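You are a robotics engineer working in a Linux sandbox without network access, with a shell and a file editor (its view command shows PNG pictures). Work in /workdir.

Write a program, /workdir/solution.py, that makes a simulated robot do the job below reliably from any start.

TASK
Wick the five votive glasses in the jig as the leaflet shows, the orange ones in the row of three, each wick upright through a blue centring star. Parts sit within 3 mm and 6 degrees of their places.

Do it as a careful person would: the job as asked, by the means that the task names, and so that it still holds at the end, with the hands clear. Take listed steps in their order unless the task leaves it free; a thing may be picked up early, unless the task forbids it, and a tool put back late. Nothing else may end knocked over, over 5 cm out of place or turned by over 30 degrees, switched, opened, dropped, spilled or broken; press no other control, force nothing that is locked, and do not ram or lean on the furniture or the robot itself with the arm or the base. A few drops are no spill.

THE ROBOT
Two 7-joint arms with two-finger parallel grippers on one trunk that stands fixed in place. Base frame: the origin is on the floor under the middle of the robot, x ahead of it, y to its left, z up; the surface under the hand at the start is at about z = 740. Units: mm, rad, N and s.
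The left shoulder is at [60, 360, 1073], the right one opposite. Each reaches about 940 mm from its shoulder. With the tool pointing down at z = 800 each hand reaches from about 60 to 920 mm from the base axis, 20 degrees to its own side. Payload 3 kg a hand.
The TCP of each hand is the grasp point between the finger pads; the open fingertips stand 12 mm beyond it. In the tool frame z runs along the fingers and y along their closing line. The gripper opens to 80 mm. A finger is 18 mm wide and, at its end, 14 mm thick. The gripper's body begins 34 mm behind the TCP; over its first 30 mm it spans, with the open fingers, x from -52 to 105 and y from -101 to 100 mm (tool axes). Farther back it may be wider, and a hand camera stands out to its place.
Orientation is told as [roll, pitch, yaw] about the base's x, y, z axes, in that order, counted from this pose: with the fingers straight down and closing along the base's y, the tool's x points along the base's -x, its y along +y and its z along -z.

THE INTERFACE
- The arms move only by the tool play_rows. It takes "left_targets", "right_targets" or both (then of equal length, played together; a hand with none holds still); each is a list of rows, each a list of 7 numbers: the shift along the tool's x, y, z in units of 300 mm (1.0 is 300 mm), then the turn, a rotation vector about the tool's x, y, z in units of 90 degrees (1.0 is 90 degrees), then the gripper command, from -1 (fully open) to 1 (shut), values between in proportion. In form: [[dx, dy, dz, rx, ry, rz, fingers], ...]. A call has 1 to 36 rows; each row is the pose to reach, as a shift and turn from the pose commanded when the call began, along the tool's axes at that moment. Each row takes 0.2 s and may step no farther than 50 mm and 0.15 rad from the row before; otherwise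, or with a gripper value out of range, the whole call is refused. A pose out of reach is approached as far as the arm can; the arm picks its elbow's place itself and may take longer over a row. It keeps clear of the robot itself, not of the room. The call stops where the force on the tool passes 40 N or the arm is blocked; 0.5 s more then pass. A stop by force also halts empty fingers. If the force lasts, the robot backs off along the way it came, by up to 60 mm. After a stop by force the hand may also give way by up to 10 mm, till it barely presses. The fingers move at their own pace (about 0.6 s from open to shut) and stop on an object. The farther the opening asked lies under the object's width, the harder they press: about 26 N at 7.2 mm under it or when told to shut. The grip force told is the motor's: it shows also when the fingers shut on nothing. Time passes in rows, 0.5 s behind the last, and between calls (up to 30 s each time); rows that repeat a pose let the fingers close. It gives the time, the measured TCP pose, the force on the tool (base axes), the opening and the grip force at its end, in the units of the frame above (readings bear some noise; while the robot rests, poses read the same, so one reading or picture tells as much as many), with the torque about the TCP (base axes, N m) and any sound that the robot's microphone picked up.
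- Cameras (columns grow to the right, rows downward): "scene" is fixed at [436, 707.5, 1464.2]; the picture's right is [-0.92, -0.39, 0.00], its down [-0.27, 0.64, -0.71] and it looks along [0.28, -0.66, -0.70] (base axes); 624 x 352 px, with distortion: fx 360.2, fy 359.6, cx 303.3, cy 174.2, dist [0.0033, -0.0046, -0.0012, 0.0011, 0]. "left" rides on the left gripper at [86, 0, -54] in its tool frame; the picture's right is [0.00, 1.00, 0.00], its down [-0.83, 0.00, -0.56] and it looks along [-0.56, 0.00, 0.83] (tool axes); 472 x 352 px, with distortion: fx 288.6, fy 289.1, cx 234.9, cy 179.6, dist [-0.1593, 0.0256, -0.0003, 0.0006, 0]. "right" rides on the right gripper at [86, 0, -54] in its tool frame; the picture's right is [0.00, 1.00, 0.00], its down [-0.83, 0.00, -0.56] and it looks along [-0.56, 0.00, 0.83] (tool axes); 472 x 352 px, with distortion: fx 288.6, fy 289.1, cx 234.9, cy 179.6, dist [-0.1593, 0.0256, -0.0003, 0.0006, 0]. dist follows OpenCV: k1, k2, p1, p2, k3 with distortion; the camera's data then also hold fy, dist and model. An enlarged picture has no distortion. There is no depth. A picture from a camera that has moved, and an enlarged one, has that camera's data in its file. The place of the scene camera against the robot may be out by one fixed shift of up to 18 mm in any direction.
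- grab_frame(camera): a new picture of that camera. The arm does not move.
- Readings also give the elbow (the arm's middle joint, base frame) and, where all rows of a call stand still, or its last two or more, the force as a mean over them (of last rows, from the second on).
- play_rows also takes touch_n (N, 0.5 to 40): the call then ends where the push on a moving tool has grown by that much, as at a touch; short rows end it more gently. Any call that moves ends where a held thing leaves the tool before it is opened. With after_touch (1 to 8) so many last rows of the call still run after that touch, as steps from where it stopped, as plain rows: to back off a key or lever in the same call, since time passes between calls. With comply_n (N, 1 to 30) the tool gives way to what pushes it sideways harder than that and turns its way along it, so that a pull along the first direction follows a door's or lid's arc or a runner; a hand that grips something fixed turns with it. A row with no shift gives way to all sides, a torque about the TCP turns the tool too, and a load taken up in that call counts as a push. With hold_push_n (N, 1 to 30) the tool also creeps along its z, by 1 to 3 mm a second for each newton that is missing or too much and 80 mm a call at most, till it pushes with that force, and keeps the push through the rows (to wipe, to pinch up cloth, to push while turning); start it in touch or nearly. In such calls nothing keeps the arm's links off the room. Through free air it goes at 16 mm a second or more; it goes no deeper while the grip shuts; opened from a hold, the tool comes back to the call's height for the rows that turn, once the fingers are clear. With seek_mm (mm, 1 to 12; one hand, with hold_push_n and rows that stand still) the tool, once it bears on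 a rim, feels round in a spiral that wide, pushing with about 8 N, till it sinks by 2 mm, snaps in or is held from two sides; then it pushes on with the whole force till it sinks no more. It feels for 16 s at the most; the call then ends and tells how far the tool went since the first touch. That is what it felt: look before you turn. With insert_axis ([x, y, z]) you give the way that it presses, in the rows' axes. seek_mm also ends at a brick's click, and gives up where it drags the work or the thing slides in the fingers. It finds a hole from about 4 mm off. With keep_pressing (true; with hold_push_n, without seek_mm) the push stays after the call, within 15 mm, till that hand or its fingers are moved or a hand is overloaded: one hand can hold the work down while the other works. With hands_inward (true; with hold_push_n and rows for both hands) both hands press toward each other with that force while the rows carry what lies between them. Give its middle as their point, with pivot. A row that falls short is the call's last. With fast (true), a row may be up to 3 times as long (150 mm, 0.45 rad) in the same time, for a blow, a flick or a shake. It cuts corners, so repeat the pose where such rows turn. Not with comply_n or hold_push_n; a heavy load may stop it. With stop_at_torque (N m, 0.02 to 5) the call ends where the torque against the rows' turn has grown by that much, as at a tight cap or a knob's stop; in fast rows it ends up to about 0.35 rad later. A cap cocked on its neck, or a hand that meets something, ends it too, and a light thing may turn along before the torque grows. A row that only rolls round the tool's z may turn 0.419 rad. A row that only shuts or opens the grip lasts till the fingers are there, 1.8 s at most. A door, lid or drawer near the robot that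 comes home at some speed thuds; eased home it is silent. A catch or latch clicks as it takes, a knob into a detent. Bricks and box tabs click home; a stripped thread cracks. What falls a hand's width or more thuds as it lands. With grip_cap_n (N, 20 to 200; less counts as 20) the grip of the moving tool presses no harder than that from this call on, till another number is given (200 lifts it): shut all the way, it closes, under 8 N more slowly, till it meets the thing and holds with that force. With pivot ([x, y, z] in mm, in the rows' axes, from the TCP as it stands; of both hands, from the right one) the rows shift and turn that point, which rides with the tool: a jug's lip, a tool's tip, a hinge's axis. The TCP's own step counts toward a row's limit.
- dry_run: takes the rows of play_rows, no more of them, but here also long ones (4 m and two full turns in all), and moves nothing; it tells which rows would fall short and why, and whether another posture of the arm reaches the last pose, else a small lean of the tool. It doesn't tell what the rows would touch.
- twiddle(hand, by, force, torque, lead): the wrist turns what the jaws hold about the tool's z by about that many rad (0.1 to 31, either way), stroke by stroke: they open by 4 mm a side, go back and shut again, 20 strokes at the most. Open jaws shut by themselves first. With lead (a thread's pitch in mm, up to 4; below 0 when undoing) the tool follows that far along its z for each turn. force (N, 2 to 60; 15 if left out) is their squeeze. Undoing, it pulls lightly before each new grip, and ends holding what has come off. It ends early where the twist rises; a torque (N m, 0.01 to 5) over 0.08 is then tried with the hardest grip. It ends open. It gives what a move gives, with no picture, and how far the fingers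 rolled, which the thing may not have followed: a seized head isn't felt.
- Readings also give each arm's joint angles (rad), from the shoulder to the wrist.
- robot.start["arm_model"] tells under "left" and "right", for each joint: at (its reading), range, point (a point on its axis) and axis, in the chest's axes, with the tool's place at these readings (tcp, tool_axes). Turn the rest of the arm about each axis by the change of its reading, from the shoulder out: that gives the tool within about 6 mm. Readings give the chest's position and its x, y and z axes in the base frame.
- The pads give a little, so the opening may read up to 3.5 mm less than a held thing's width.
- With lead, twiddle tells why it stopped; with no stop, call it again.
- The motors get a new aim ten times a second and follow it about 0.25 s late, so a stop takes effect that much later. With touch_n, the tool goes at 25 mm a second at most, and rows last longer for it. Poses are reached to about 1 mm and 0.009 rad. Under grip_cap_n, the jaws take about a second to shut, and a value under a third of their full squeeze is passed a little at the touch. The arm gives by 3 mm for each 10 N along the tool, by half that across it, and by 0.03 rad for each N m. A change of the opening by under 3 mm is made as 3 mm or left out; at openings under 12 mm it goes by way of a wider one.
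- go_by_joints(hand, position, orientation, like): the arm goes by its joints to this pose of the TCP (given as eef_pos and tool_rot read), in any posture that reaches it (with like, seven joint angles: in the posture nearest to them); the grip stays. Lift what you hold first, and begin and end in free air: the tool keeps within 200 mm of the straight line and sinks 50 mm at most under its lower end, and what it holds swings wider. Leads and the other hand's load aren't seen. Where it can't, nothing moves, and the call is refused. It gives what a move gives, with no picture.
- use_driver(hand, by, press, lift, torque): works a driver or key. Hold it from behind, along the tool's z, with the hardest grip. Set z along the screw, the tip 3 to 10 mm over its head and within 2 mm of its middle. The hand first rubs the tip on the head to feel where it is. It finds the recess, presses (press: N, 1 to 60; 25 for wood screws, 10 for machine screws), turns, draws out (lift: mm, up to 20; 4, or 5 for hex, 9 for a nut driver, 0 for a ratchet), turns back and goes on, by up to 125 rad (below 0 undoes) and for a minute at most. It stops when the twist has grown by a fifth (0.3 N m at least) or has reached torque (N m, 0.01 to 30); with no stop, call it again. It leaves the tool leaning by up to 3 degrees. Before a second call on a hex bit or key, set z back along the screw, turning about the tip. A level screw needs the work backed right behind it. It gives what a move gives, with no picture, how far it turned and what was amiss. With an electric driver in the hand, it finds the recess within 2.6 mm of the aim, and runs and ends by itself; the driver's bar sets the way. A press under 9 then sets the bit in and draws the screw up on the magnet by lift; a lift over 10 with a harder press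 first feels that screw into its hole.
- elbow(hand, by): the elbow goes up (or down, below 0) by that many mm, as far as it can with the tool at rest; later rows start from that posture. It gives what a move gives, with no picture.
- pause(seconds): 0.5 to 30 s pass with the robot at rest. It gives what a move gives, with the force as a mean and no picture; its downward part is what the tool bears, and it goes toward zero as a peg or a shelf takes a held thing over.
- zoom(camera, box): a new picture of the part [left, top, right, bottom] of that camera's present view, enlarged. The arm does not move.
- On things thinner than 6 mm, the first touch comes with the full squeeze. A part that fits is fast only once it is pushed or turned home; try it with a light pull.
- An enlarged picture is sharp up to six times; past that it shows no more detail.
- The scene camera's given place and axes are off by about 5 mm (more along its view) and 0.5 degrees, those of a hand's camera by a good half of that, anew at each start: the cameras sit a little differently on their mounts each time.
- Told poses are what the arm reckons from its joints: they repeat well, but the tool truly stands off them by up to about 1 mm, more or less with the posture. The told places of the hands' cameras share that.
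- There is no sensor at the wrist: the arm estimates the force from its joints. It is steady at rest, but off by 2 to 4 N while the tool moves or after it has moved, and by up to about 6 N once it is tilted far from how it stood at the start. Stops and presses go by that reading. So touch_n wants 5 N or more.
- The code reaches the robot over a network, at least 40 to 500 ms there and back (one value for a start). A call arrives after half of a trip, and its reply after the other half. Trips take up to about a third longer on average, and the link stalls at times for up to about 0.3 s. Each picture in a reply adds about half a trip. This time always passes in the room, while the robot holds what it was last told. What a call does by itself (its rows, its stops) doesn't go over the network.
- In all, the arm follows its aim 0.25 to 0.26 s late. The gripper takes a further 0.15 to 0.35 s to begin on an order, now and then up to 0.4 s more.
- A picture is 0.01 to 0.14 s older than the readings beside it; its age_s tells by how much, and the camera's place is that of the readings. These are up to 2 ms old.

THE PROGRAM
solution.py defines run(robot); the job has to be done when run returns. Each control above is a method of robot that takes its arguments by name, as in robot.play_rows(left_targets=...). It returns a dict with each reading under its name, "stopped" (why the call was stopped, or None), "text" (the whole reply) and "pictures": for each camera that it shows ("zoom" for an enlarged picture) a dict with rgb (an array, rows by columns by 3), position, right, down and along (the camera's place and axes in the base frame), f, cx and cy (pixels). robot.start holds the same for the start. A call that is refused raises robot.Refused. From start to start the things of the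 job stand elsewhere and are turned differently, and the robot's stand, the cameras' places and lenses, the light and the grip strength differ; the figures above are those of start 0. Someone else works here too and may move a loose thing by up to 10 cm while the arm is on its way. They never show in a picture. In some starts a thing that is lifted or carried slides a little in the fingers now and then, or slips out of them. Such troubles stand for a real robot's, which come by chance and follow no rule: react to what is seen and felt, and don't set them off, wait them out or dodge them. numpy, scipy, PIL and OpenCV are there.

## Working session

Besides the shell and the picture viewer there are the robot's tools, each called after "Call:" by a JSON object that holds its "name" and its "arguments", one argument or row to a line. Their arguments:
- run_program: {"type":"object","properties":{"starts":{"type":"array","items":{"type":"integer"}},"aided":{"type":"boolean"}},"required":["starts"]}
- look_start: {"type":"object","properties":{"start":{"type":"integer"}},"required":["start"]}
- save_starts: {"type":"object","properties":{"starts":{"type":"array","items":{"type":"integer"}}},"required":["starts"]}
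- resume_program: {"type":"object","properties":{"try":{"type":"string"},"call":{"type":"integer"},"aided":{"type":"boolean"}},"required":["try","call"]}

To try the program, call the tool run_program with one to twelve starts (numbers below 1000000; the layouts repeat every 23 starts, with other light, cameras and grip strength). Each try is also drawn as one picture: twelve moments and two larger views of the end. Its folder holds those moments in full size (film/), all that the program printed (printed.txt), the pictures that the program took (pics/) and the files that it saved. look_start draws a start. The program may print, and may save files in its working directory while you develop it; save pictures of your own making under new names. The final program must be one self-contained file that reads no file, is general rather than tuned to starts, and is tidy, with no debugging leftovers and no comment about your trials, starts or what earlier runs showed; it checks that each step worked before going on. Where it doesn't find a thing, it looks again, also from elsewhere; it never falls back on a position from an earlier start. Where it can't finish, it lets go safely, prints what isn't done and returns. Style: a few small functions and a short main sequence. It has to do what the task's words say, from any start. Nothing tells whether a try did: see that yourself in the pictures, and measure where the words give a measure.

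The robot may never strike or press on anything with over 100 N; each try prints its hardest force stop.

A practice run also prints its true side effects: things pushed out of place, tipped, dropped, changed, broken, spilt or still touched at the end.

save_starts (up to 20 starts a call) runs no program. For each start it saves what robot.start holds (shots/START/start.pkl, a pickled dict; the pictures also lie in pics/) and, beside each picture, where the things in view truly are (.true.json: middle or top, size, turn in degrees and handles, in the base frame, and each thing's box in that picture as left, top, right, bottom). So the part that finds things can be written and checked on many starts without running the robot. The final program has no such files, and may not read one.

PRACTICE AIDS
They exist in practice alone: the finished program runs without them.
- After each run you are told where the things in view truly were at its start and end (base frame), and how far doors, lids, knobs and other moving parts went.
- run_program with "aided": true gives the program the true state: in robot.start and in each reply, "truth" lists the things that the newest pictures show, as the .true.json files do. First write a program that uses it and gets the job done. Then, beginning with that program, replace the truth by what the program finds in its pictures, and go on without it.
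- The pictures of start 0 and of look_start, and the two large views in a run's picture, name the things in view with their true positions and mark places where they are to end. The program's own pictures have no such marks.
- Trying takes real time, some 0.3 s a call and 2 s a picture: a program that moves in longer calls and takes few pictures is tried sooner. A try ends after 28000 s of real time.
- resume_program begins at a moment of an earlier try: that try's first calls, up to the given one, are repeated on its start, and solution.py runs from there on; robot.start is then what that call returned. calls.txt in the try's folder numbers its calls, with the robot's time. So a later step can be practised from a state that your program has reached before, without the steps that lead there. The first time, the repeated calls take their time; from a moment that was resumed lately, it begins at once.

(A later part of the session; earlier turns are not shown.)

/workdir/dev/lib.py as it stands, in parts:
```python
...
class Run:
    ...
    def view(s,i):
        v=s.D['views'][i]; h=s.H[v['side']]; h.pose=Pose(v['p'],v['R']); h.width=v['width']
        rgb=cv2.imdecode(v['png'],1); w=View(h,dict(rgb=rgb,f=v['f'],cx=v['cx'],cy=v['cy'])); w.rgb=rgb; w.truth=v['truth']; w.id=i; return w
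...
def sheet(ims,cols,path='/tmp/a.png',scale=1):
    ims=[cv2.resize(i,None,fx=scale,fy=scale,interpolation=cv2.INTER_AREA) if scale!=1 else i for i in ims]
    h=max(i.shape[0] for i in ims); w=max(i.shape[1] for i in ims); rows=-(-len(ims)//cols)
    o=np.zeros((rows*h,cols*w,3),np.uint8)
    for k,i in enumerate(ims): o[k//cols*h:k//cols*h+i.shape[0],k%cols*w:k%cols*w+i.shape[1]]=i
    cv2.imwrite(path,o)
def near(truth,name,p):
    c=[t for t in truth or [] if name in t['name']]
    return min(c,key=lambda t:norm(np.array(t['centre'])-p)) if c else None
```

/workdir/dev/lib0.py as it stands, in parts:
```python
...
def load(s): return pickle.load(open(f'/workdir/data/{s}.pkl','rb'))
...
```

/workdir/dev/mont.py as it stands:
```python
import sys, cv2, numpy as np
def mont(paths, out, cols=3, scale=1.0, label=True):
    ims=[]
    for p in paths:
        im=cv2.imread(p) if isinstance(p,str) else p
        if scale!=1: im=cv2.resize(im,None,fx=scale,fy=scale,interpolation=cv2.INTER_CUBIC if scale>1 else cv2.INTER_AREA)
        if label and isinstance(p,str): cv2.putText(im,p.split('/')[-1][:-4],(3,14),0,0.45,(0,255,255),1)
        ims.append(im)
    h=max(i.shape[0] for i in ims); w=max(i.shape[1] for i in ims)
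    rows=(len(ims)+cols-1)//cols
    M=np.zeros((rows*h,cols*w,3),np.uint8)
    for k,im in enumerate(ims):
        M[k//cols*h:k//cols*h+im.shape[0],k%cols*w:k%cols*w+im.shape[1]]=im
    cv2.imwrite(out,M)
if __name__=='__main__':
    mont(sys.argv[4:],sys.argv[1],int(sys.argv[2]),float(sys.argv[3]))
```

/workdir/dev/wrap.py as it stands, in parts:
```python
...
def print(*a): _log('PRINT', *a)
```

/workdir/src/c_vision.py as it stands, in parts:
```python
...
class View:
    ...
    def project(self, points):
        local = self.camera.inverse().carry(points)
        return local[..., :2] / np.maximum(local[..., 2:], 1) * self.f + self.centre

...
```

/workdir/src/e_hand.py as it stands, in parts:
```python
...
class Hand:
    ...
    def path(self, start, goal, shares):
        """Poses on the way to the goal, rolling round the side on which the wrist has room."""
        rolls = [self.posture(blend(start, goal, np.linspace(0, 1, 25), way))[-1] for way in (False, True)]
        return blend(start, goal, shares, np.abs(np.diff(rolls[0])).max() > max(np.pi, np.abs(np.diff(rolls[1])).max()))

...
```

```bash
cd /workdir; for s in 23 50 38 55 17 18 19; do echo "== $s"; dev/sm 020_start$s 150 | grep -v 'PICK\|touch_n\|SEARCH wick' | grep -v '^ \|Runtime'; done; dev/sm 020_start23 190 | grep 'PICK.*star\|PRINT\|STOP' | tail -22; python3 - <<'E'
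import pickle
D=pickle.load(open('/workdir/runs/020_start38/data.pkl','rb'))
print([(t['centre'],t['yaw']) for t in D['views'][-1]['truth'] if 'star' in t['name']])
E
```

```text
== 23
[91 195s]  play l 5 [529.3, 388.8, 851.2] [-16 -19 3] w 27.2 F [1.0, 1.9, -1.9] STOP stopped in row 5 (left hand): the held thing left the tool; the c
[91 195s] !! TROUBLE in put the left hand stopped short: stopped in row 5 (left hand): the held thing left the tool; the commanded pose is now the mea
[91 195s] PRINT the left hand stopped short: stopped in row 5 (left hand): the held thing left the tool; the commanded pose is now the measured one
[92 196s] !! TROUBLE in put the green glass has slipped out of the fingers
[168 361s] text: ['left hand out of reach, approached as far as the arm can: row 5 (row 5: joint 5, 6 at its end (1 is at the shoulder); short by 6.0 
[170 363s] text: ['left hand out of reach, approached as far as the arm can: row 1 (row 1: joint 5, 6 at its end (1 is at the shoulder); short by 4.0 
[171 364s] !! TROUBLE in put the left hand stopped short: out of reach
[171 364s] PRINT the left hand stopped short: out of reach
[174 367s] text: ['left hand out of reach, approached as far as the arm can: row 1 (row 1: joint 5, 6 at its end (1 is at the shoulder); short by 4.0 
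[176 370s] text: ['left hand out of reach, approached as far as the arm can: row 1 (row 1: joint 5, 6 at its end (1 is at the shoulder); short by 5.0 
[177 371s] !! TROUBLE in put the left hand stopped short: out of reach
[179 376s] text: ['left hand out of reach, approached as far as the arm can: row 9 (row 9: joint 5, 6 at its end (1 is at the shoulder); short by 30.0
[211 435s] SEARCH orange glass [454 -64 773]
[229 473s] SEARCH green glass [493 124 771]
[284 592s]  play l 4 [741.4, 240.5, 851.6] [0 0 -60] w 39.8 F [0.4, 1.3, 0.9] STOP stopped in row 4 (left hand): the held thing left the tool; the com
[284 592s] !! TROUBLE in put the left hand stopped short: stopped in row 4 (left hand): the held thing left the tool; the commanded pose is now the me
[284 592s] PRINT the left hand stopped short: stopped in row 4 (left hand): the held thing left the tool; the commanded pose is now the measured one
[285 594s] !! TROUBLE in put the orange glass has slipped out of the fingers
[723 1483s]  play l 10 [515.0, 43.9, 893.4] [-3 6 -28] w 0.0 F [-1.1, 0.1, -2.9] STOP stopped in row 6 (left hand): the held thing left the tool; the 
[723 1483s] text: ['heard: thud', 'stopped in row 6 (left hand): the held thing left the tool; the commanded pose is now the measured one']
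[723 1483s] !! TROUBLE in put the star has slipped out of the fingers
[723 1483s] PRINT the star has slipped out of the fingers
[947 1944s] PRINT no hand can take the star
[979 2011s] PRINT no hand can take the star
[1009 2075s] PRINT no hand can take the star
[1011 2080s] CRASH Traceback (most recent call last):
[1011 2080s] PRINT CRASH any recoveries')
[1011 2080s] END cpu 166 min elbow -376.1
== 50
[86 154s]  play l 8 [457.8, 127.9, 828.0] [0 48 -120] w 33.2 F [-3.5, -0.4, -1.2] STOP stopped in row 1 (left hand): the held thing left the tool; the
[86 154s] !! TROUBLE in put the left hand stopped short: stopped in row 1 (left hand): the held thing left the tool; the commanded pose is now the mea
[86 154s] PRINT the left hand stopped short: stopped in row 1 (left hand): the held thing left the tool; the commanded pose is now the measured one
[87 156s] !! TROUBLE in put the orange glass has slipped out of the fingers
[652 1127s] PRINT All five glasses are wicked.
[652 1127s] END cpu 66 min elbow -363.8
== 38
[636 1090s] PRINT All five glasses are wicked.
[636 1090s] END cpu 51 min elbow -371.1
== 55
[105 194s]  play l 5 [701.7, 403.9, 881.5] [-0 0 -49] w 0.0 F [0.0, 1.7, -1.3] STOP stopped in row 4 (left hand): the held thing left the tool; the co
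[105 194s] !! TROUBLE in put the orange glass has slipped out of the fingers
[105 194s] PRINT the orange glass has slipped out of the fingers
[647 1124s] PRINT All five glasses are wicked.
[647 1124s] END cpu 61 min elbow -400.0
== 17
[61 106s] SEARCH green glass [537 307 786]
[597 1090s] PRINT All five glasses are wicked.
[597 1090s] END cpu 46 min elbow -368.8
== 18
[648 1141s] PRINT All five glasses are wicked.
[648 1141s] END cpu 47 min elbow -358.0
== 19
[584 1160s] PRINT All five glasses are wicked.
[584 1160s] END cpu 48 min elbow -360.3
[91 195s]  play l 5 [529.3, 388.8, 851.2] [-16 -19 3] w 27.2 F [1.0, 1.9, -1.9] STOP stopped in row 5 (left hand): the held thing left the tool; the commanded pose is now the measured one
[91 195s] PRINT the left hand stopped short: stopped in row 5 (left hand): the held thing left the tool; the commanded pose is now the measured one
[171 364s] PRINT the left hand stopped short: out of reach
[253 534s]  play l 16 [799.9, 53.5, 810.2] [-0 -10 -29] w 49.8 F [-0.5, 0.8, 0.5] {'touch_n': 9.0} STOP stopped in row 14 (left hand): the force on the tool changed by as much as was asked; 
[284 592s]  play l 4 [741.4, 240.5, 851.6] [0 0 -60] w 39.8 F [0.4, 1.3, 0.9] STOP stopped in row 4 (left hand): the held thing left the tool; the commanded pose is now the measured one
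[284 592s] PRINT the left hand stopped short: stopped in row 4 (left hand): the held thing left the tool; the commanded pose is now the measured one
[685 1402s] PICK right star 18/38 [589.3 -127.6 739.9] yaw-1.6 tool [588.3 -127 764.4] yaw163.3 theta 10
[715 1464s] PICK left star 18/38 [460.8 41 740.3] yaw120.9 tool [460.7 40.8 764.8] yaw-179.0 theta 10
[723 1483s]  play l 10 [515.0, 43.9, 893.4] [-3 6 -28] w 0.0 F [-1.1, 0.1, -2.9] STOP stopped in row 6 (left hand): the held thing left the tool; the commanded pose is now the measured one
[723 1483s] PRINT the star has slipped out of the fingers
[769 1585s] PICK right star 18/38 [681.1 -138.6 753.9] yaw124.5 tool [680.4 -138.8 778.4] yaw-130.5 theta 0
[796 1642s] PICK left star 18/38 [500.7 181.3 739.5] yaw45.7 tool [500.1 181.2 764 ] yaw15.7 theta 10
[827 1707s] PICK right star 18/38 [708 -246.1 754.1] yaw-16.1 tool [707.5 -245.8 778.5] yaw-60.9 theta 10
[858 1766s] PICK right star 18/38 [766.5 -223.6 754.8] yaw30.1 tool [766.9 -224.3 779.3] yaw-119.9 theta 0
[893 1836s] PICK right star 18/38 [761.2 -103 750.1] yaw25.8 tool [758.1 -96 773.4] yaw-64.1 theta 10
[902 1856s]  play r 8 [460.0, 240.6, 769.2] [0 -10 90] w 16.0 F [0.6, 2.2, 2.0] {'touch_n': 9.0} STOP stopped in row 8 (right hand): the force on the tool changed by as much as was asked; th
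[923 1898s] PICK left star 18/38 [460.8 242 739.9] yaw-0.5 tool [461.1 241.9 764.4] yaw134.5 theta 10
[947 1944s] PRINT no hand can take the star
[979 2011s] PRINT no hand can take the star
[1009 2075s] PRINT no hand can take the star
[1011 2080s] PRINT CRASH any recoveries')
[([594.0, 68.0, 820.0], -90.0), ([671.0, 22.0, 820.0], -90.0), ([593.0, 163.0, 820.0], -90.0), ([662.0, 121.0, 820.0], 30.0), ([661.0, 214.0, 820.0], 30.0)]
```

```bash
cd /workdir; q() { sed -n "/^\[$2 /,/^\[$3 /p" runs/$1/log.txt | grep -v 'recognise\|fit#' | sed -e 's/  */ /g' -e 's/\[ /[/g' -e 's/\. / /g' -e 's/\.\]/]/g' -e 's/ F \[[^]]*\]//' | cut -c1-200; }; q 020_start50 72 90; echo; q 020_start23 155 183; grep 'LOOSE' runs/020_start23/log.txt | sed 's/  */ /g' | cut -c1-330; cat > /tmp/v.py <<'E'
import sys; sys.path.insert(0,'/workdir/dev')
from lib import *
r=Run('020_start23'); n=len(r.D['views']); ims=[]
for i in range(n-10,n):
    v=r.view(i); u=v.project(np.array([[541,12,751.]]))[0].astype(int)
    if 40<u[0]<430 and 40<u[1]<310: ims.append(cv2.resize(cv2.cvtColor(v.rgb,cv2.COLOR_RGB2BGR)[u[1]-40:u[1]+40,u[0]-40:u[0]+40],None,fx=4,fy=4,interpolation=cv2.INTER_CUBIC))
print(near(v.truth,'star',np.array([541,12,751]))); sheet(ims,4)
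E
python3 /tmp/v.py
```

```text
[53 95s] LOOSE o[851 193 778]/55 o[741 241 786]/0 o[852 422 786]/1 g[543 387 766]/90 g[729 397 786]/0 w[ 857 -315 793]/1 w[ 857 -270 793]/1 w[ 857 -178 793]/2 w[ 857 -224 792]/1 w[ 857 -132 792]/0 s[ 590 -127 751]/5 s[ 708 -246 765]/3 s[ 681 -138 765]/1 s[ 760 -100 760]/21 s[ 767 -224 765]/2
[124 262s] LOOSE o[465 241 766]/91 o[853 422 785]/1 o[741 241 785]/1 g[524 394 766]/90 g[729 397 786]/0 w[ 856 -315 794]/1 w[ 857 -270 793]/1 w[ 858 -224 792]/1 w[ 857 -132 792]/1 w[ 857 -178 792]/1 s[ 708 -246 765]/3 s[ 767 -224 766]/1 s[ 682 -138 766]/1 s[ 590 -128 751]/3 s[ 760 -100 760]/21
[229 473s] LOOSE o[852 422 785]/0 o[741 240 786]/1 o[457 -61 770]/0 g[729 397 786]/1 g[493 124 771]/0 w[ 857 -315 794]/1 w[ 857 -270 793]/1 w[ 857 -178 793]/1 w[ 857 -224 793]/1 w[ 857 -132 793]/1 s[ 590 -127 751]/1 s[ 767 -224 766]/1 s[ 708 -246 766]/2 s[ 682 -139 766]/2 s[ 760 -100 761]/20
[312 635s] LOOSE o[852 422 785]/2 o[743 241 785]/1 g[729 397 786]/0 g[493 124 773]/1 w[ 856 -315 794]/1 w[ 856 -224 793]/1 w[ 857 -178 793]/2 w[ 857 -270 793]/1 w[ 857 -132 792]/0 s[ 708 -246 765]/2 s[ 590 -127 751]/3 s[ 681 -139 766]/3 s[ 767 -224 766]/1 s[ 760 -100 761]/20
[751 1528s] LOOSE s[ 681 -138 766]/2 s[ 760 -100 761]/21 s[ 767 -223 765]/1 s[547 12 753]/178 s[ 709 -246 765]/3
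[974 1988s] LOOSE s[547 12 753]/177
[1003 2050s] LOOSE s[547 12 752]/179
{'name': 'wick centring star', 'centre': [541.0, 12.0, 751.0], 'size': [54.0, 47.0, 21.0], 'yaw': -90.0, 'tilt': 180, 'foot_top_z': [740.0, 761.0]}
```

View /tmp/a.png

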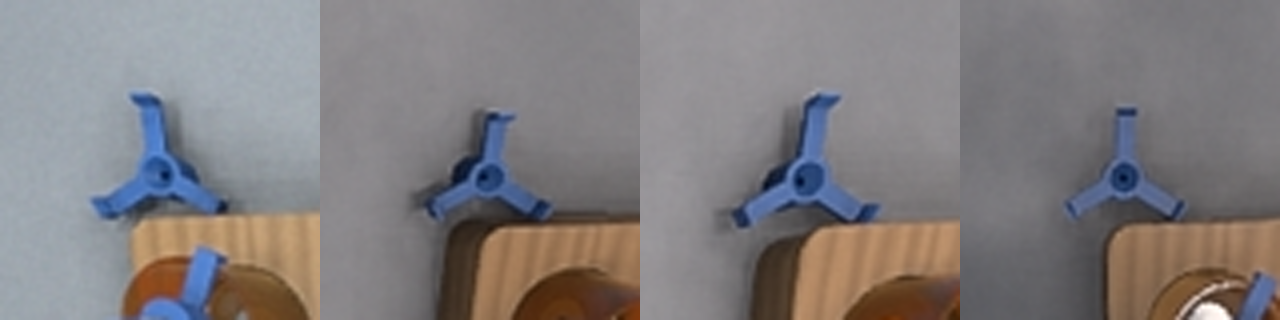

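```bash
cd /workdir; cat > dev/rg <<'E'
#!/bin/sh
# rg run from to [width]: log lines by call number
awk -v a=$2 -v b=$3 '{n=substr($1,2)+0} n>=a && n<=b' /workdir/runs/$1/log.txt | grep -v "${5:-recognise\|fit#}" | sed -e 's/  */ /g' -e 's/\[ /[/g' -e 's/\. / /g' -e 's/\.\]/]/g' -e 's/ F \[[^]]*\]//' | cut -c1-${4:-200}
E
chmod +x dev/rg; dev/rg 020_start50 74 88; echo; dev/rg 020_start23 155 180 170; python3 - <<'E'
import pickle
S=pickle.load(open('/workdir/shots/0/start.pkl','rb')); print(S['arm_model']['left']['range'])
E
```

```text
[74 137s]  play l 8 [474.5, 164.9, 906.2] [0 6 -120] w 79.8 q [0.6 0 -0.2 2.5 -0.2 0.6 -1.5] 
[76 140s]  play l 11 [517.2, 140.1, 897.7] [0 -6 -180] w 79.8 q [0.5 0.2 -0 2.3 0.1 0.7 -2.8] 
[77 140s] PICK left orange glass 50/70 [478.5 164 764.1] ax[-50.5 -86.3 1.5] yaw-120.3 tool [457.3 127.8 764.8] ax[38.2 65.3 -65.4] yaw59.7 theta 40
[78 143s]  play l 7 [479.3, 120.5, 861.0] [-14 19 -153] w 69.7 q [0.9 0.2 -0.3 2.4 -0.6 0.7 -1.5] 
[79 145s]  play l 7 [439.4, 98.4, 822.5] [-0 49 -120] w 69.7 q [1.2 0.4 -0.3 2.3 -0.9 1 -0.6] 
[80 146s]  go_b l 0 [439.2, 98.8, 822.1] [-0 49 -120] w 69.7 q [0.9 0.4 -0 2.3 -1 1.1 -0.5] 
[81 148s]  play l 3 [440.0, 98.0, 794.2] [-0 49 -120] w 69.7 q [0.9 0.5 -0 2.3 -1 1 -0.4] 
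[83 150s]  play l 4 [457.8, 127.5, 765.1] [1 49 -120] w 69.7 q [0.8 0.6 -0.1 2.3 -1.1 0.9 -0.4] {'touch_n': 9.0} 
[84 152s]  play l 3 [457.7, 127.4, 765.2] [1 49 -120] w 49.2 q [0.8 0.6 -0.1 2.3 -1.1 0.9 -0.4] 
[84 152s] PUT left 96 goals [460 40 740] ax[0 0 100] yaw0.0
[85 154s]  play l 4 [457.7, 127.9, 827.7] [1 49 -120] w 50.2 q [0.8 0.4 -0.1 2.3 -1 1 -0.5] 
[86 154s]  play l 8 [457.8, 127.9, 828.0] [0 48 -120] w 33.2 q [0.8 0.4 -0.1 2.3 -1 1 -0.5] STOP stopped in row 1 (left hand): the held thing left the tool; the commanded pose is now the measured one
[86 154s] !! TROUBLE in put the left hand stopped short: stopped in row 1 (left hand): the held thing left the tool; the commanded pose is now the measured one
[86 154s] PRINT the left hand stopped short: stopped in row 1 (left hand): the held thing left the tool; the commanded pose is now the measured one
[86 154s] PUT left 96 goals [460 40 740] ax[0 0 100] yaw0.0
[87 156s]  play l 3 [457.7, 127.8, 827.9] [0 48 -120] w 0.0 q [0.8 0.4 -0.1 2.3 -1 1 -0.5] 
[87 156s] !! TROUBLE in put the orange glass has slipped out of the fingers
[88 157s]  play l 3 [457.7, 127.8, 827.9] [0 48 -120] w 14.1 q [0.8 0.4 -0.1 2.3 -1 1 -0.5] 

[156 337s]  play l 8 [504.8, 388.9, 907.7] [0 4 15] w 79.9 q [0.2 0 -0.3 2.5 0 0.7 0.2] 
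[157 339s]  play l 8 [510.4, 370.3, 907.7] [0 6 60] w 79.9 q [0.2 0 -0.3 2.5 0.2 0.7 0.9] 
[158 339s] PICK left green glass 50/70 [553.7 387.5 765.2] ax[-97.4 22.3 2.3] yaw167.1 tool [510.3 398.8 771.3] ax[41.9 -32.6 -84.8] yaw175.5 theta 60
[159 343s]  play l 7 [500.6, 392.7, 868.8] [-16 -5 26] w 70.0 q [0.2 0.1 -0.2 2.6 0.8 0.3 -0.4] 
[160 345s]  play l 7 [492.0, 413.3, 829.8] [-17 -27 -5] w 70.0 q [0.1 0.2 -0.2 2.6 1.7 0.4 -1.9] 
[161 346s]  play l 3 [491.4, 413.5, 809.3] [-17 -27 -5] w 70.0 q [0.1 0.3 -0.2 2.6 1.8 0.4 -2 ] 
[163 350s]  play l 4 [510.1, 398.1, 771.5] [-17 -28 -4] w 70.0 q [0.1 0.4 -0.2 2.5 1.9 0.5 -2.1] {'touch_n': 9.0} 
[164 352s]  play l 3 [510.0, 398.4, 771.6] [-17 -28 -4] w 49.3 q [0.1 0.4 -0.2 2.5 1.9 0.5 -2.1] 
[164 352s] PUT left 144 goals [460 240 740] ax[0 0 100] yaw0.0
[165 354s]  play l 4 [509.8, 398.5, 831.7] [-17 -28 -4] w 49.3 q [0.1 0.2 -0.2 2.5 1.7 0.4 -1.8] 
[166 357s]  play l 12 [483.5, 237.5, 832.0] [32 2 -64] w 49.3 q [1.4 0.6 -0.7 2.3 2.4 -0.2 -2.8] 
[167 359s]  go_b l 0 [483.3, 237.3, 831.8] [32 2 -64] w 49.3 q [1.3 0.6 -0.6 2.4 2 -0.3 -2.4] 
[168 361s]  play l 12 [472.6, 170.3, 831.6] [33 28 -79] w 49.3 q [1.5 0.9 -0.8 2 2.9 -0.6 -3.5] 
[168 361s] text: ['left hand out of reach, approached as far as the arm can: row 5 (row 5: joint 5, 6 at its end (1 is at the shoulder); short by 6.0 mm and 0.035 rad)']
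[169 362s]  go_b l 0 [472.8, 170.7, 831.4] [33 28 -79] w 49.3 q [1.5 0.9 -0.8 2 2.9 -0.6 -3.5] 
[170 363s]  play l 9 [472.4, 168.5, 831.0] [33 29 -80] w 49.3 q [1.5 0.9 -0.8 2 2.8 -0.6 -3.5] 
[170 363s] text: ['left hand out of reach, approached as far as the arm can: row 1 (row 1: joint 5, 6 at its end (1 is at the shoulder); short by 4.0 mm and 0.017 rad)']
[171 364s]  go_b l 0 [472.5, 168.4, 831.1] [33 29 -80] w 49.3 q [1.5 0.9 -0.8 2 2.8 -0.6 -3.5] 
[171 364s] !! TROUBLE in put the left hand stopped short: out of reach
[171 364s] PRINT the left hand stopped short: out of reach
[171 364s] PUT left 144 goals [460 240 740] ax[0 0 100] yaw0.0
[172 365s]  play l 3 [472.2, 168.7, 831.9] [33 29 -80] w 49.3 q [1.5 0.9 -0.8 2 2.8 -0.6 -3.5] 
[173 366s]  go_b l 0 [472.2, 168.8, 831.8] [33 29 -80] w 49.3 q [1.5 0.9 -0.8 2 2.8 -0.6 -3.5] 
[174 367s]  play l 9 [471.3, 168.1, 831.6] [33 29 -81] w 49.3 q [1.5 0.9 -0.8 2 2.8 -0.6 -3.5] 
[174 367s] text: ['left hand out of reach, approached as far as the arm can: row 1 (row 1: joint 5, 6 at its end (1 is at the shoulder); short by 4.0 mm and 0.035 rad)']
[175 368s]  go_b l 0 [471.3, 168.2, 831.4] [33 29 -81] w 49.3 q [1.5 0.9 -0.8 2 2.8 -0.6 -3.5] 
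[176 370s]  play l 8 [471.3, 167.4, 831.1] [33 30 -81] w 49.3 q [1.5 0.9 -0.8 2 2.8 -0.6 -3.5] 
[176 370s] text: ['left hand out of reach, approached as far as the arm can: row 1 (row 1: joint 5, 6 at its end (1 is at the shoulder); short by 5.0 mm and 0.035 rad)']
[177 371s]  go_b l 0 [471.2, 167.3, 831.1] [33 30 -81] w 49.3 q [1.5 0.9 -0.8 2 2.8 -0.6 -3.5] 
[177 371s] !! TROUBLE in put the left hand stopped short: out of reach
[178 373s]  play l 3 [471.3, 167.3, 831.1] [33 30 -81] w 63.3 q [1.5 0.9 -0.8 2 2.8 -0.6 -3.5] 
[179 376s]  play l 9 [456.0, 338.0, 955.8] [23 1 -48] w 63.3 q [1.4 0.2 -1.1 2.3 2.8 -0.6 -3.5] 
[179 376s] text: ['left hand out of reach, approached as far as the arm can: row 9 (row 9: joint 5, 6 at its end (1 is at the shoulder); short by 30.0 mm and 0.122 rad)']
[180 381s]  go_b l 0 [456.1, 337.8, 956.1] [23 1 -47] w 63.3 q [-0.9 -0.8 1.3 2.8 0.9 0.6 -1.2] 
[180 381s] SURVEY
[[-2.86234, 2.86234], [-1.72788, 1.72788], [-2.86234, 2.86234], [0.10472, 3.03687], [-2.86234, 2.86234], [-0.57596, 3.12414], [-3.64774, 2.07694]]
```

```bash
cd /workdir; ls; ls src dev; wc -l src/*.py; cat src/a*.py src/b*.py src/c*.py
```

```text
__pycache__
data
dev
pics
runs
shots
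solution.py
src
start0
dev:
base0.py
cal1.py
cal2.py
cal3.py
cal4.py
collect.py
e1.py
e2.py
e3.py
e4.py
ed.py
fk.py
holds.py
lg
lib.py
lib0.py
meas.py
mk.sh
mont.py
rg
shape0.py
show.py
sm
t1.py
t10.py
t11.py
t12.py
t13.py
t14.py
t15.py
t16.py
t17.py
t18.py
t19.py
t2.py
t20.py
t21.py
t22.py
t22b.py
t23.py
t24.py
t25.py
t26.py
t27.py
t28.py
t29.py
t3.py
t30.py
t31.py
t32.py
t33.py
t4.py
t5.py
t6.py
t7.py
t8.py
t9.py
wrap.py
x_drop.py

src:
a_geometry.py
b_parts.py
c_vision.py
d_finding.py
e_hand.py
f_planning.py
g_bench.py
h_job.py
  123 src/a_geometry.py
   63 src/b_parts.py
  196 src/c_vision.py
  126 src/d_finding.py
  126 src/e_hand.py
  120 src/f_planning.py
  174 src/g_bench.py
  184 src/h_job.py
 1112 total
import contextlib
import itertools
from dataclasses import dataclass, replace
from functools import cached_property

import cv2
import numpy as np
from scipy import ndimage, optimize
from scipy.spatial.transform import Rotation

UP = np.array([0.0, 0.0, 1.0])
POINTING_DOWN = np.diag([-1.0, 1.0, -1.0])
TABLE, BOARD = 740.0, 754.0


class Trouble(Exception):
    """A step did not go as planned."""


# ---------------------------------------------------------------- geometry

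def norm(v):
    return np.linalg.norm(v, axis=-1)


def unit(v):
    v = np.asarray(v, float)
    return v / np.maximum(norm(v), 1e-9)[..., None]


def dot(a, b):
    return np.sum(a * b, axis=-1)


def turn(vector):
    """Rotation matrices from rotation vectors."""
    vector = np.array(vector, float)
    return Rotation.from_rotvec(vector.reshape(-1, 3)).as_matrix().reshape(vector.shape + (3,))


def yawed(angle):
    return turn(np.multiply.outer(angle, UP))


def swing(a, b):
    """The shortest rotation vector that takes direction a to direction b."""
    axis = np.cross(a, b) + [1e-8, 0, 0]
    return unit(axis) * np.arctan2(norm(axis), dot(a, b))[..., None]


def wrap(angle, period=2 * np.pi):
    return (angle + period / 2) % period - period / 2


def grid(*axes):
    """All combinations of the values, as one flat array per axis."""
    return [a.ravel() for a in np.meshgrid(*axes, indexing="ij")]


def circle(radius, z, count=32):
    angle = np.arange(count) * 2 * np.pi / count
    return np.c_[radius * np.cos(angle), radius * np.sin(angle), np.full(count, float(z))]


def block(xs, ys, zs):
    return np.stack(grid(xs, ys, zs), axis=1).astype(float)


@dataclass
class Pose:
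    """A position p and axes R; both may have leading dimensions to hold many poses."""
    p: np.ndarray
    R: np.ndarray

    def __matmul__(self, other):
        return Pose(self.p + (self.R @ other.p[..., None])[..., 0], self.R @ other.R)

    def __getitem__(self, index):
        return Pose(self.p[index], self.R[index])

    def inverse(self):
        back = np.swapaxes(self.R, -1, -2)
        return Pose(-(back @ self.p[..., None])[..., 0], back)

    def carry(self, points):
        return self.p[..., None, :] + points @ np.swapaxes(self.R, -1, -2)

    def shifted(self, shift):
        return Pose(self.p + shift, self.R)

    def nudged(self, step):
        """Shifted by step[:3] and turned by step[3:], along and about its own axes."""
        return self @ Pose(np.asarray(step[:3], float), turn(step[3:]))

    def levelled(self):
        """Spun about its own z until its y is level."""
        return Pose(self.p, yawed(np.arctan2(self.axis[1], self.axis[0])) @ turn([0, np.radians(self.tilt), 0]))

    @property
    def axis(self):
        return self.R[..., 2]

    @property
    def tilt(self):
        return np.degrees(np.arccos(np.clip(self.axis[..., 2], -1, 1)))


def hand_axes(yaw, pitch=0.0):
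    """Tool axes pointing down; a positive pitch points the fingers away from the camera's side."""
    return yawed(yaw) @ turn(np.multiply.outer(pitch, [0.0, -1.0, 0.0])) @ POINTING_DOWN


def blend(start, goal, shares, long_way=False):
    """Tool poses along a straight line; lean and yaw change separately."""
    leans = [swing(-UP, pose.axis) for pose in (start, goal)]
    plumb = [turn(-lean) @ pose.R @ POINTING_DOWN for lean, pose in zip(leans, (start, goal))]
    first, last = (np.arctan2(R[1, 0], R[0, 0]) for R in plumb)
    change = wrap(last - first)
    change -= long_way * np.copysign(2 * np.pi, change)
    share = np.asarray(shares)[:, None]
    lean = turn(leans[0] + share * (leans[1] - leans[0]))
    return Pose(start.p + share * (goal.p - start.p), lean @ hand_axes(first + share[:, 0] * change))



# ---------------------------------------------------------------- the things

def slab(length, width, bottom, top, corner=13.5):
    outline = circle(corner, bottom)
    outline[:, :2] += np.sign(outline[:, :2] + 1e-9) * [length / 2 - corner, width / 2 - corner]
    return np.r_[outline, outline + (top - bottom) * UP]


def cylinder(radius, bottom, top):
    return np.r_[circle(radius, bottom), circle(radius, top)]


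def star_pieces():
    arm = block([-4, 4], [0, 28.8], [7, 10])
    foot = np.r_[block([-4, 4], [25.8, 28.8], [7]), block([-4, 4], [27.6, 28.8], [0])]
    return [cylinder(9, 7, 21)] + [piece @ R.T for R in yawed(THIRDS) for piece in (arm, foot)]


@dataclass(eq=False)
class Kind:
    """A sort of thing. Its frame has the origin in the middle of its foot, with z up."""
    name: str
    colour: str             # the picture layer in which it stands out
    pieces: list            # its convex pieces
    height: float
    radius: float = 0.0
    tone: tuple = (0, 0)    # the range of that layer that counts as its colour
    width: float = 0.0      # across the place where it is gripped
    grips: tuple = ()       # heights at which it may be gripped
    seat: float = 0.0       # height of its foot when it is in the jig
    sag: float = 0.0        # how far it can slide down in the fingers and still be held


THIRDS = np.radians([0, 120, 240])
JIG = Kind("jig", "warm", [slab(280, 160, 4.5, 29.7)], 30, tone=(0.48, 0.8))
TRAY = Kind("board", "warm", [slab(280, 240, 3, 14)], 14, tone=(0.17, 9))
ORANGE = Kind("orange glass", "orange", [np.r_[circle(23.3, 0), cylinder(24.8, 1.6, 59.8)]], 60, 25, (0.52, 9), 50, (42, 30, 18), 756.5, 28)
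GREEN = replace(ORANGE, name="green glass", colour="green", tone=(0.12, 9))
WICK = Kind("wick", "warm", [cylinder(10, 0, 2), cylinder(1.1, 2, 82)], 82, 10, (-0.15, 0.15), 2.2, (74, 56, 40, 30), 763, 18)
STAR = Kind("star", "blue", star_pieces(), 21, 29, (0.3, 9), 18, (24.5,), 810, 8)
GLASSES = (ORANGE, GREEN)

POCKETS = np.array([[-94, 36, 0], [0, 36, 0], [94, 36, 0], [-47, -40, 0], [47, -40, 0]], float)
STACKS = 3 * [(ORANGE, WICK, STAR)] + 2 * [(GREEN, WICK, STAR)]


@dataclass(eq=False)
class Part:
    kind: Kind
    pose: Pose
    seen_by: object = None  # the hand that has measured it from close by
    seated: bool = False    # whether it was seen to sit properly in its pocket

    @property
    def middle(self):
        return self.pose.p + self.pose.axis * self.kind.height / 2

    def overlaps(self, other):
        """Whether the two are sightings of one and the same part."""
        span = 45 if self.kind is WICK and min(self.pose.tilt, other.pose.tilt) > 45 else 1.2 * self.kind.radius + 5
        return self.kind is other.kind and norm((self.middle - other.middle)[:2]) < span


# ---------------------------------------------------------------- seeing

FINGER = np.r_[block([-10, 10], [-1, 15], [13, -8]), block([-14, 14], [5, 45], [-30])]
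QUARTER_TURN = np.array([[0.0, -1.0], [1.0, 0.0]])
WAX = np.float32([0.1, -0.15])
ANYHOW = np.eye(6)
ON_THE_LEVEL = ANYHOW[[0, 1, 5]]
NOT_AT_ALL = ANYHOW[:0]


class View:
    """An undistorted picture, with the pose of the hand that took it. The fingers are blanked out."""

    def __init__(self, hand, picture):
        self.hand, self.tool = hand, hand.pose
        self.f, self.centre = picture["f"], np.array([picture["cx"], picture["cy"]])
        self.raw = np.log(cv2.GaussianBlur(picture["rgb"].astype(np.float32), (0, 0), 0.7) + 3)
        for side in (-1, 1):
            finger = self.project(self.tool.carry((FINGER + [0, hand.width / 2, 0]) * [1, side, 1]))
            cv2.fillConvexPoly(self.raw, cv2.convexHull(finger.astype(np.int32)), [np.nan] * 3)

    @cached_property
    def layers(self):
        red, green, blue = np.moveaxis(self.raw - self.hand.grey, -1, 0)
        r, b = red - green, blue - green
        return {"light": green, "all": np.dstack([green, 2 * r, 2 * b]), "warm": r - b,
                "orange": np.clip(np.minimum(1.5 * r, -3 * b), 0, 0.66),
                "green": np.clip(np.minimum(-1.5 * r - 0.6 * b, -2 * b), -0.3, 0.25),
                "blue": np.minimum(b - r, -3 * r)}

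    @property
    def camera(self):
        return self.tool @ self.hand.mount

    def project(self, points):
        local = self.camera.inverse().carry(points)
        return local[..., :2] / np.maximum(local[..., 2:], 1) * self.f + self.centre

    def scale(self, points):
        """Pixels to a millimetre at these points."""
        return self.f / np.maximum(dot(points - self.camera.p, self.camera.axis), 20)


def sample(image, pixels):
    """The image's values at the pixels; NaN outside it."""
    flat = pixels.reshape(-1, 2).astype(np.float32)
    rows = np.resize(flat, (len(flat) // 1000 + 1, 1000, 2))
    values = cv2.remap(image, rows, None, cv2.INTER_LINEAR, borderValue=[np.nan] * 3)
    return values.reshape(-1, *image.shape[2:])[:len(flat)].reshape(pixels.shape[:-1] + image.shape[2:])


def agreed(values, share=0.5):
    """A quantile over the views (first axis) that leaves out those that do not see the place."""
    seen = np.isfinite(values).sum(axis=0)
    rank = np.floor(share * np.maximum(seen - 1, 0)).astype(int)
    return np.take_along_axis(np.sort(values, axis=0), rank[None], axis=0)[0], seen


def falling(image):
    """A gauge for edges across which the image's value falls."""
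    return lambda pixels, normals: sample(image, pixels - normals) - sample(image, pixels + normals)


def contrast(image):
    """A gauge for edges of any colours."""
    return lambda pixels, normals: norm(falling(image)(pixels, normals)) / 2


def ridge(image, half_width, tint=None):
    """A gauge for thin lines that differ from what lies on both sides; if a tint is given, toward that tint."""
    def gauge(pixels, normals):
        middle, left, right = (sample(image, pixels + side * normals * half_width) for side in (0, -1, 1))
        strength = np.minimum(norm(middle - left), norm(middle - right)) * np.maximum(dot(unit(middle - left), unit(middle - right)), 0)
        if tint is None:
            return strength
        middle, left, right = (norm(colour[..., 1:] - tint) for colour in (middle, left, right))
        return strength * (middle < 0.8 * np.minimum(left, right) + 0.04)
    return gauge


def stem_gauge(view, point):
    return ridge(view.layers["all"], 1.3 * view.scale(point) + 1.5, WAX)


def silhouette(view, pose, pieces):
    """Model points along the outline of some convex pieces, with their outward normals in the picture."""
    cover, points, normals = np.zeros(view.raw.shape[:2], np.float32), [], []
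    for piece in pieces:
        pixels = view.project(pose.carry(piece))
        hull = cv2.convexHull(pixels.astype(np.float32), returnPoints=False)[:, 0]
        cv2.fillConvexPoly(cover, np.round(pixels[hull] * 16).astype(np.int32), 1, shift=4)
        hull = np.append(hull, hull[0])
        sides = np.diff(pixels[hull], axis=0)
        along = np.r_[0, np.cumsum(norm(sides))]
        place = np.interp(np.arange(0, along[-1] - 0.1, max(4, along[-1] / 300)), along, np.arange(len(hull)))
        side, share = place.astype(int), place[:, None] % 1
        points.append(piece[hull[side]] * (1 - share) + piece[hull[side + 1]] * share)
        normals.append(unit(sides[side]) @ QUARTER_TURN)
    points, normals = np.concatenate(points), np.concatenate(normals)
    outside = sample(cover, view.project(pose.carry(points)) + 2.5 * normals) < 0.1
    return points[outside], normals[outside]


def across(view, pose, points, tangents):
    """Normals in the picture of a model curve."""
    return unit(view.project(pose.carry(points + tangents)) - view.project(pose.carry(points))) @ QUARTER_TURN


def ring(view, pose, radius, z, centre=(0, 0, 0)):
    points = circle(radius, z, 48)
    return points + centre, across(view, pose, points + centre, np.cross(UP, points) * 0.01)


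def features(view, kind, pose):
    """What shows of a thing: groups of model points, their normals, and a gauge for such an edge."""
    if kind is WICK:
        stem, tip = np.outer(np.arange(8, 81, 0.5), UP), np.outer([82] * 12, UP)
        stem = stem[(stem[:, 2] > 68) | ~(sample(view.layers["blue"], view.project(pose.carry(stem))) > STAR.tone[0])]
        yield stem, across(view, pose, stem, UP), stem_gauge(view, pose.p)
        yield tip, across(view, pose, tip, UP) @ QUARTER_TURN, contrast(view.layers["all"])
        yield *ring(view, pose, 10, 2), contrast(view.layers["all"])
        return
    points, normals = silhouette(view, pose, kind.pieces)
    sunk = kind in GLASSES and norm(view.hand.jig.carry(POCKETS) + 17 * UP - pose.p).min() < 20
    shown = points[:, 2] > (45 if sunk else -1)
    yield points[shown], normals[shown], falling(view.layers[kind.colour])
    if sunk:
        yield *ring(view, pose, 23.6, 59.5), ridge(view.layers["all"], 1.8 * view.scale(pose.p + 60 * pose.axis))
    if kind is JIG:
        eye = pose.inverse().carry(view.camera.p[None])[0]
        for pocket, (z, way) in itertools.product(POCKETS, ((28.3, 1), (17.2, -1))):
            points, normals = ring(view, pose, 25.25, z, pocket)
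            wall_shows = dot(points - eye, unit((points - pocket) * [1, 1, 0])) / eye[2] * view.scale(pose.p) > 0.35
            yield points[wall_shows], way * normals[wall_shows], falling(view.layers["light"])


def trace(view, kind, pose, reach):
    """Search across the model's edges. Gives the points that have a match, their normals, the matching pixels,
    and the number of points that the picture covers."""
    span = max(reach * view.scale(pose.p), 2)
    steps = np.linspace(-span, span, 33)
    found, covered = [], 0
    for points, normals, gauge in features(view, kind, pose):
        pixels = view.project(pose.carry(points))[:, None] + steps[:, None] * normals[:, None]
        response = gauge(pixels, normals[:, None])
        covered += np.isfinite(response[:, 16]).sum()
        best = np.argmax(np.nan_to_num(response) * np.exp(-0.4 * (steps / span) ** 2), axis=1)
        rows = np.arange(len(points))
        match = np.isfinite(response[:, 16]) & (response[rows, best] > 0.04)
        found.append(np.c_[points, normals, pixels[rows, best]][match])
    found = np.concatenate(found)
    return found[:, :3], found[:, 3:5], found[:, 5:], covered


def fit(views, kind, pose, reaches=(6, 3, 1.5, 1), freedom=ANYHOW, calibrate=False):
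    """Fit a thing's edges to the views, and give its pose and the share of its edges that were confirmed.
    The rows of freedom are the shifts and turns that it may make. With calibrate, the camera's mount is fitted too."""
    hand, middle = views[0].hand, UP * kind.height / 2
    lever = np.repeat([1, 1 / max(kind.height, kind.radius, 100 * calibrate)], 3)
    for reach in reaches:
        traces = [trace(view, kind, pose, reach) for view in views]
        scales = [view.scale(pose.p) for view in views]
        mount = hand.mount

        def moved(x):
            step = x[:len(freedom)] @ freedom * lever
            R = turn(step[3:]) @ pose.R
            if calibrate:
                hand.mount = mount.nudged(x[-6:] * lever)
            return Pose(pose.p + (pose.R - R) @ middle + step[:3], R)

        def misses(x):
            trial = moved(x)
            return np.concatenate([dot(view.project(trial.carry(points)) - pixels, normals) / scale
                                   for view, scale, (points, normals, pixels, _) in zip(views, scales, traces)] + [0.1 * x])

        result = optimize.least_squares(misses, np.zeros(len(freedom) + 6 * calibrate), loss="cauchy",
                                        f_scale=reach / 3, ftol=1e-3, max_nfev=12)
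        pose = moved(result.x)
    confirmed = np.sum(np.abs(result.fun[:len(result.fun) - len(result.x)]) < 0.6 * reaches[-1])
    return pose, confirmed / max(sum(t[3] for t in traces), 60)


def mouth_evidence(views, pose):
    """How clearly a glass's inner rim and inner floor show, inside its outline, where this pose would put them."""
    total = 0.0
    for view, (radius, z) in itertools.product(views, ((22.5, 60), (21.3, 11))):
        points, normals = ring(view, pose, radius, z)
        pixels, scale = view.project(pose.carry(points)), view.scale(pose.p)
        outline = cv2.convexHull(view.project(pose.carry(ORANGE.pieces[0])).astype(np.float32))
        inside = np.array([cv2.pointPolygonTest(outline, tuple(pixel), True) > 2 * scale for pixel in pixels])
        steps = np.nan_to_num(falling(view.layers["all"])(pixels, normals * scale)) * inside[:, None]
        total += np.minimum(norm(ndimage.median_filter(steps, size=(9, 1), mode="wrap")), 0.15).mean()
    return total
```

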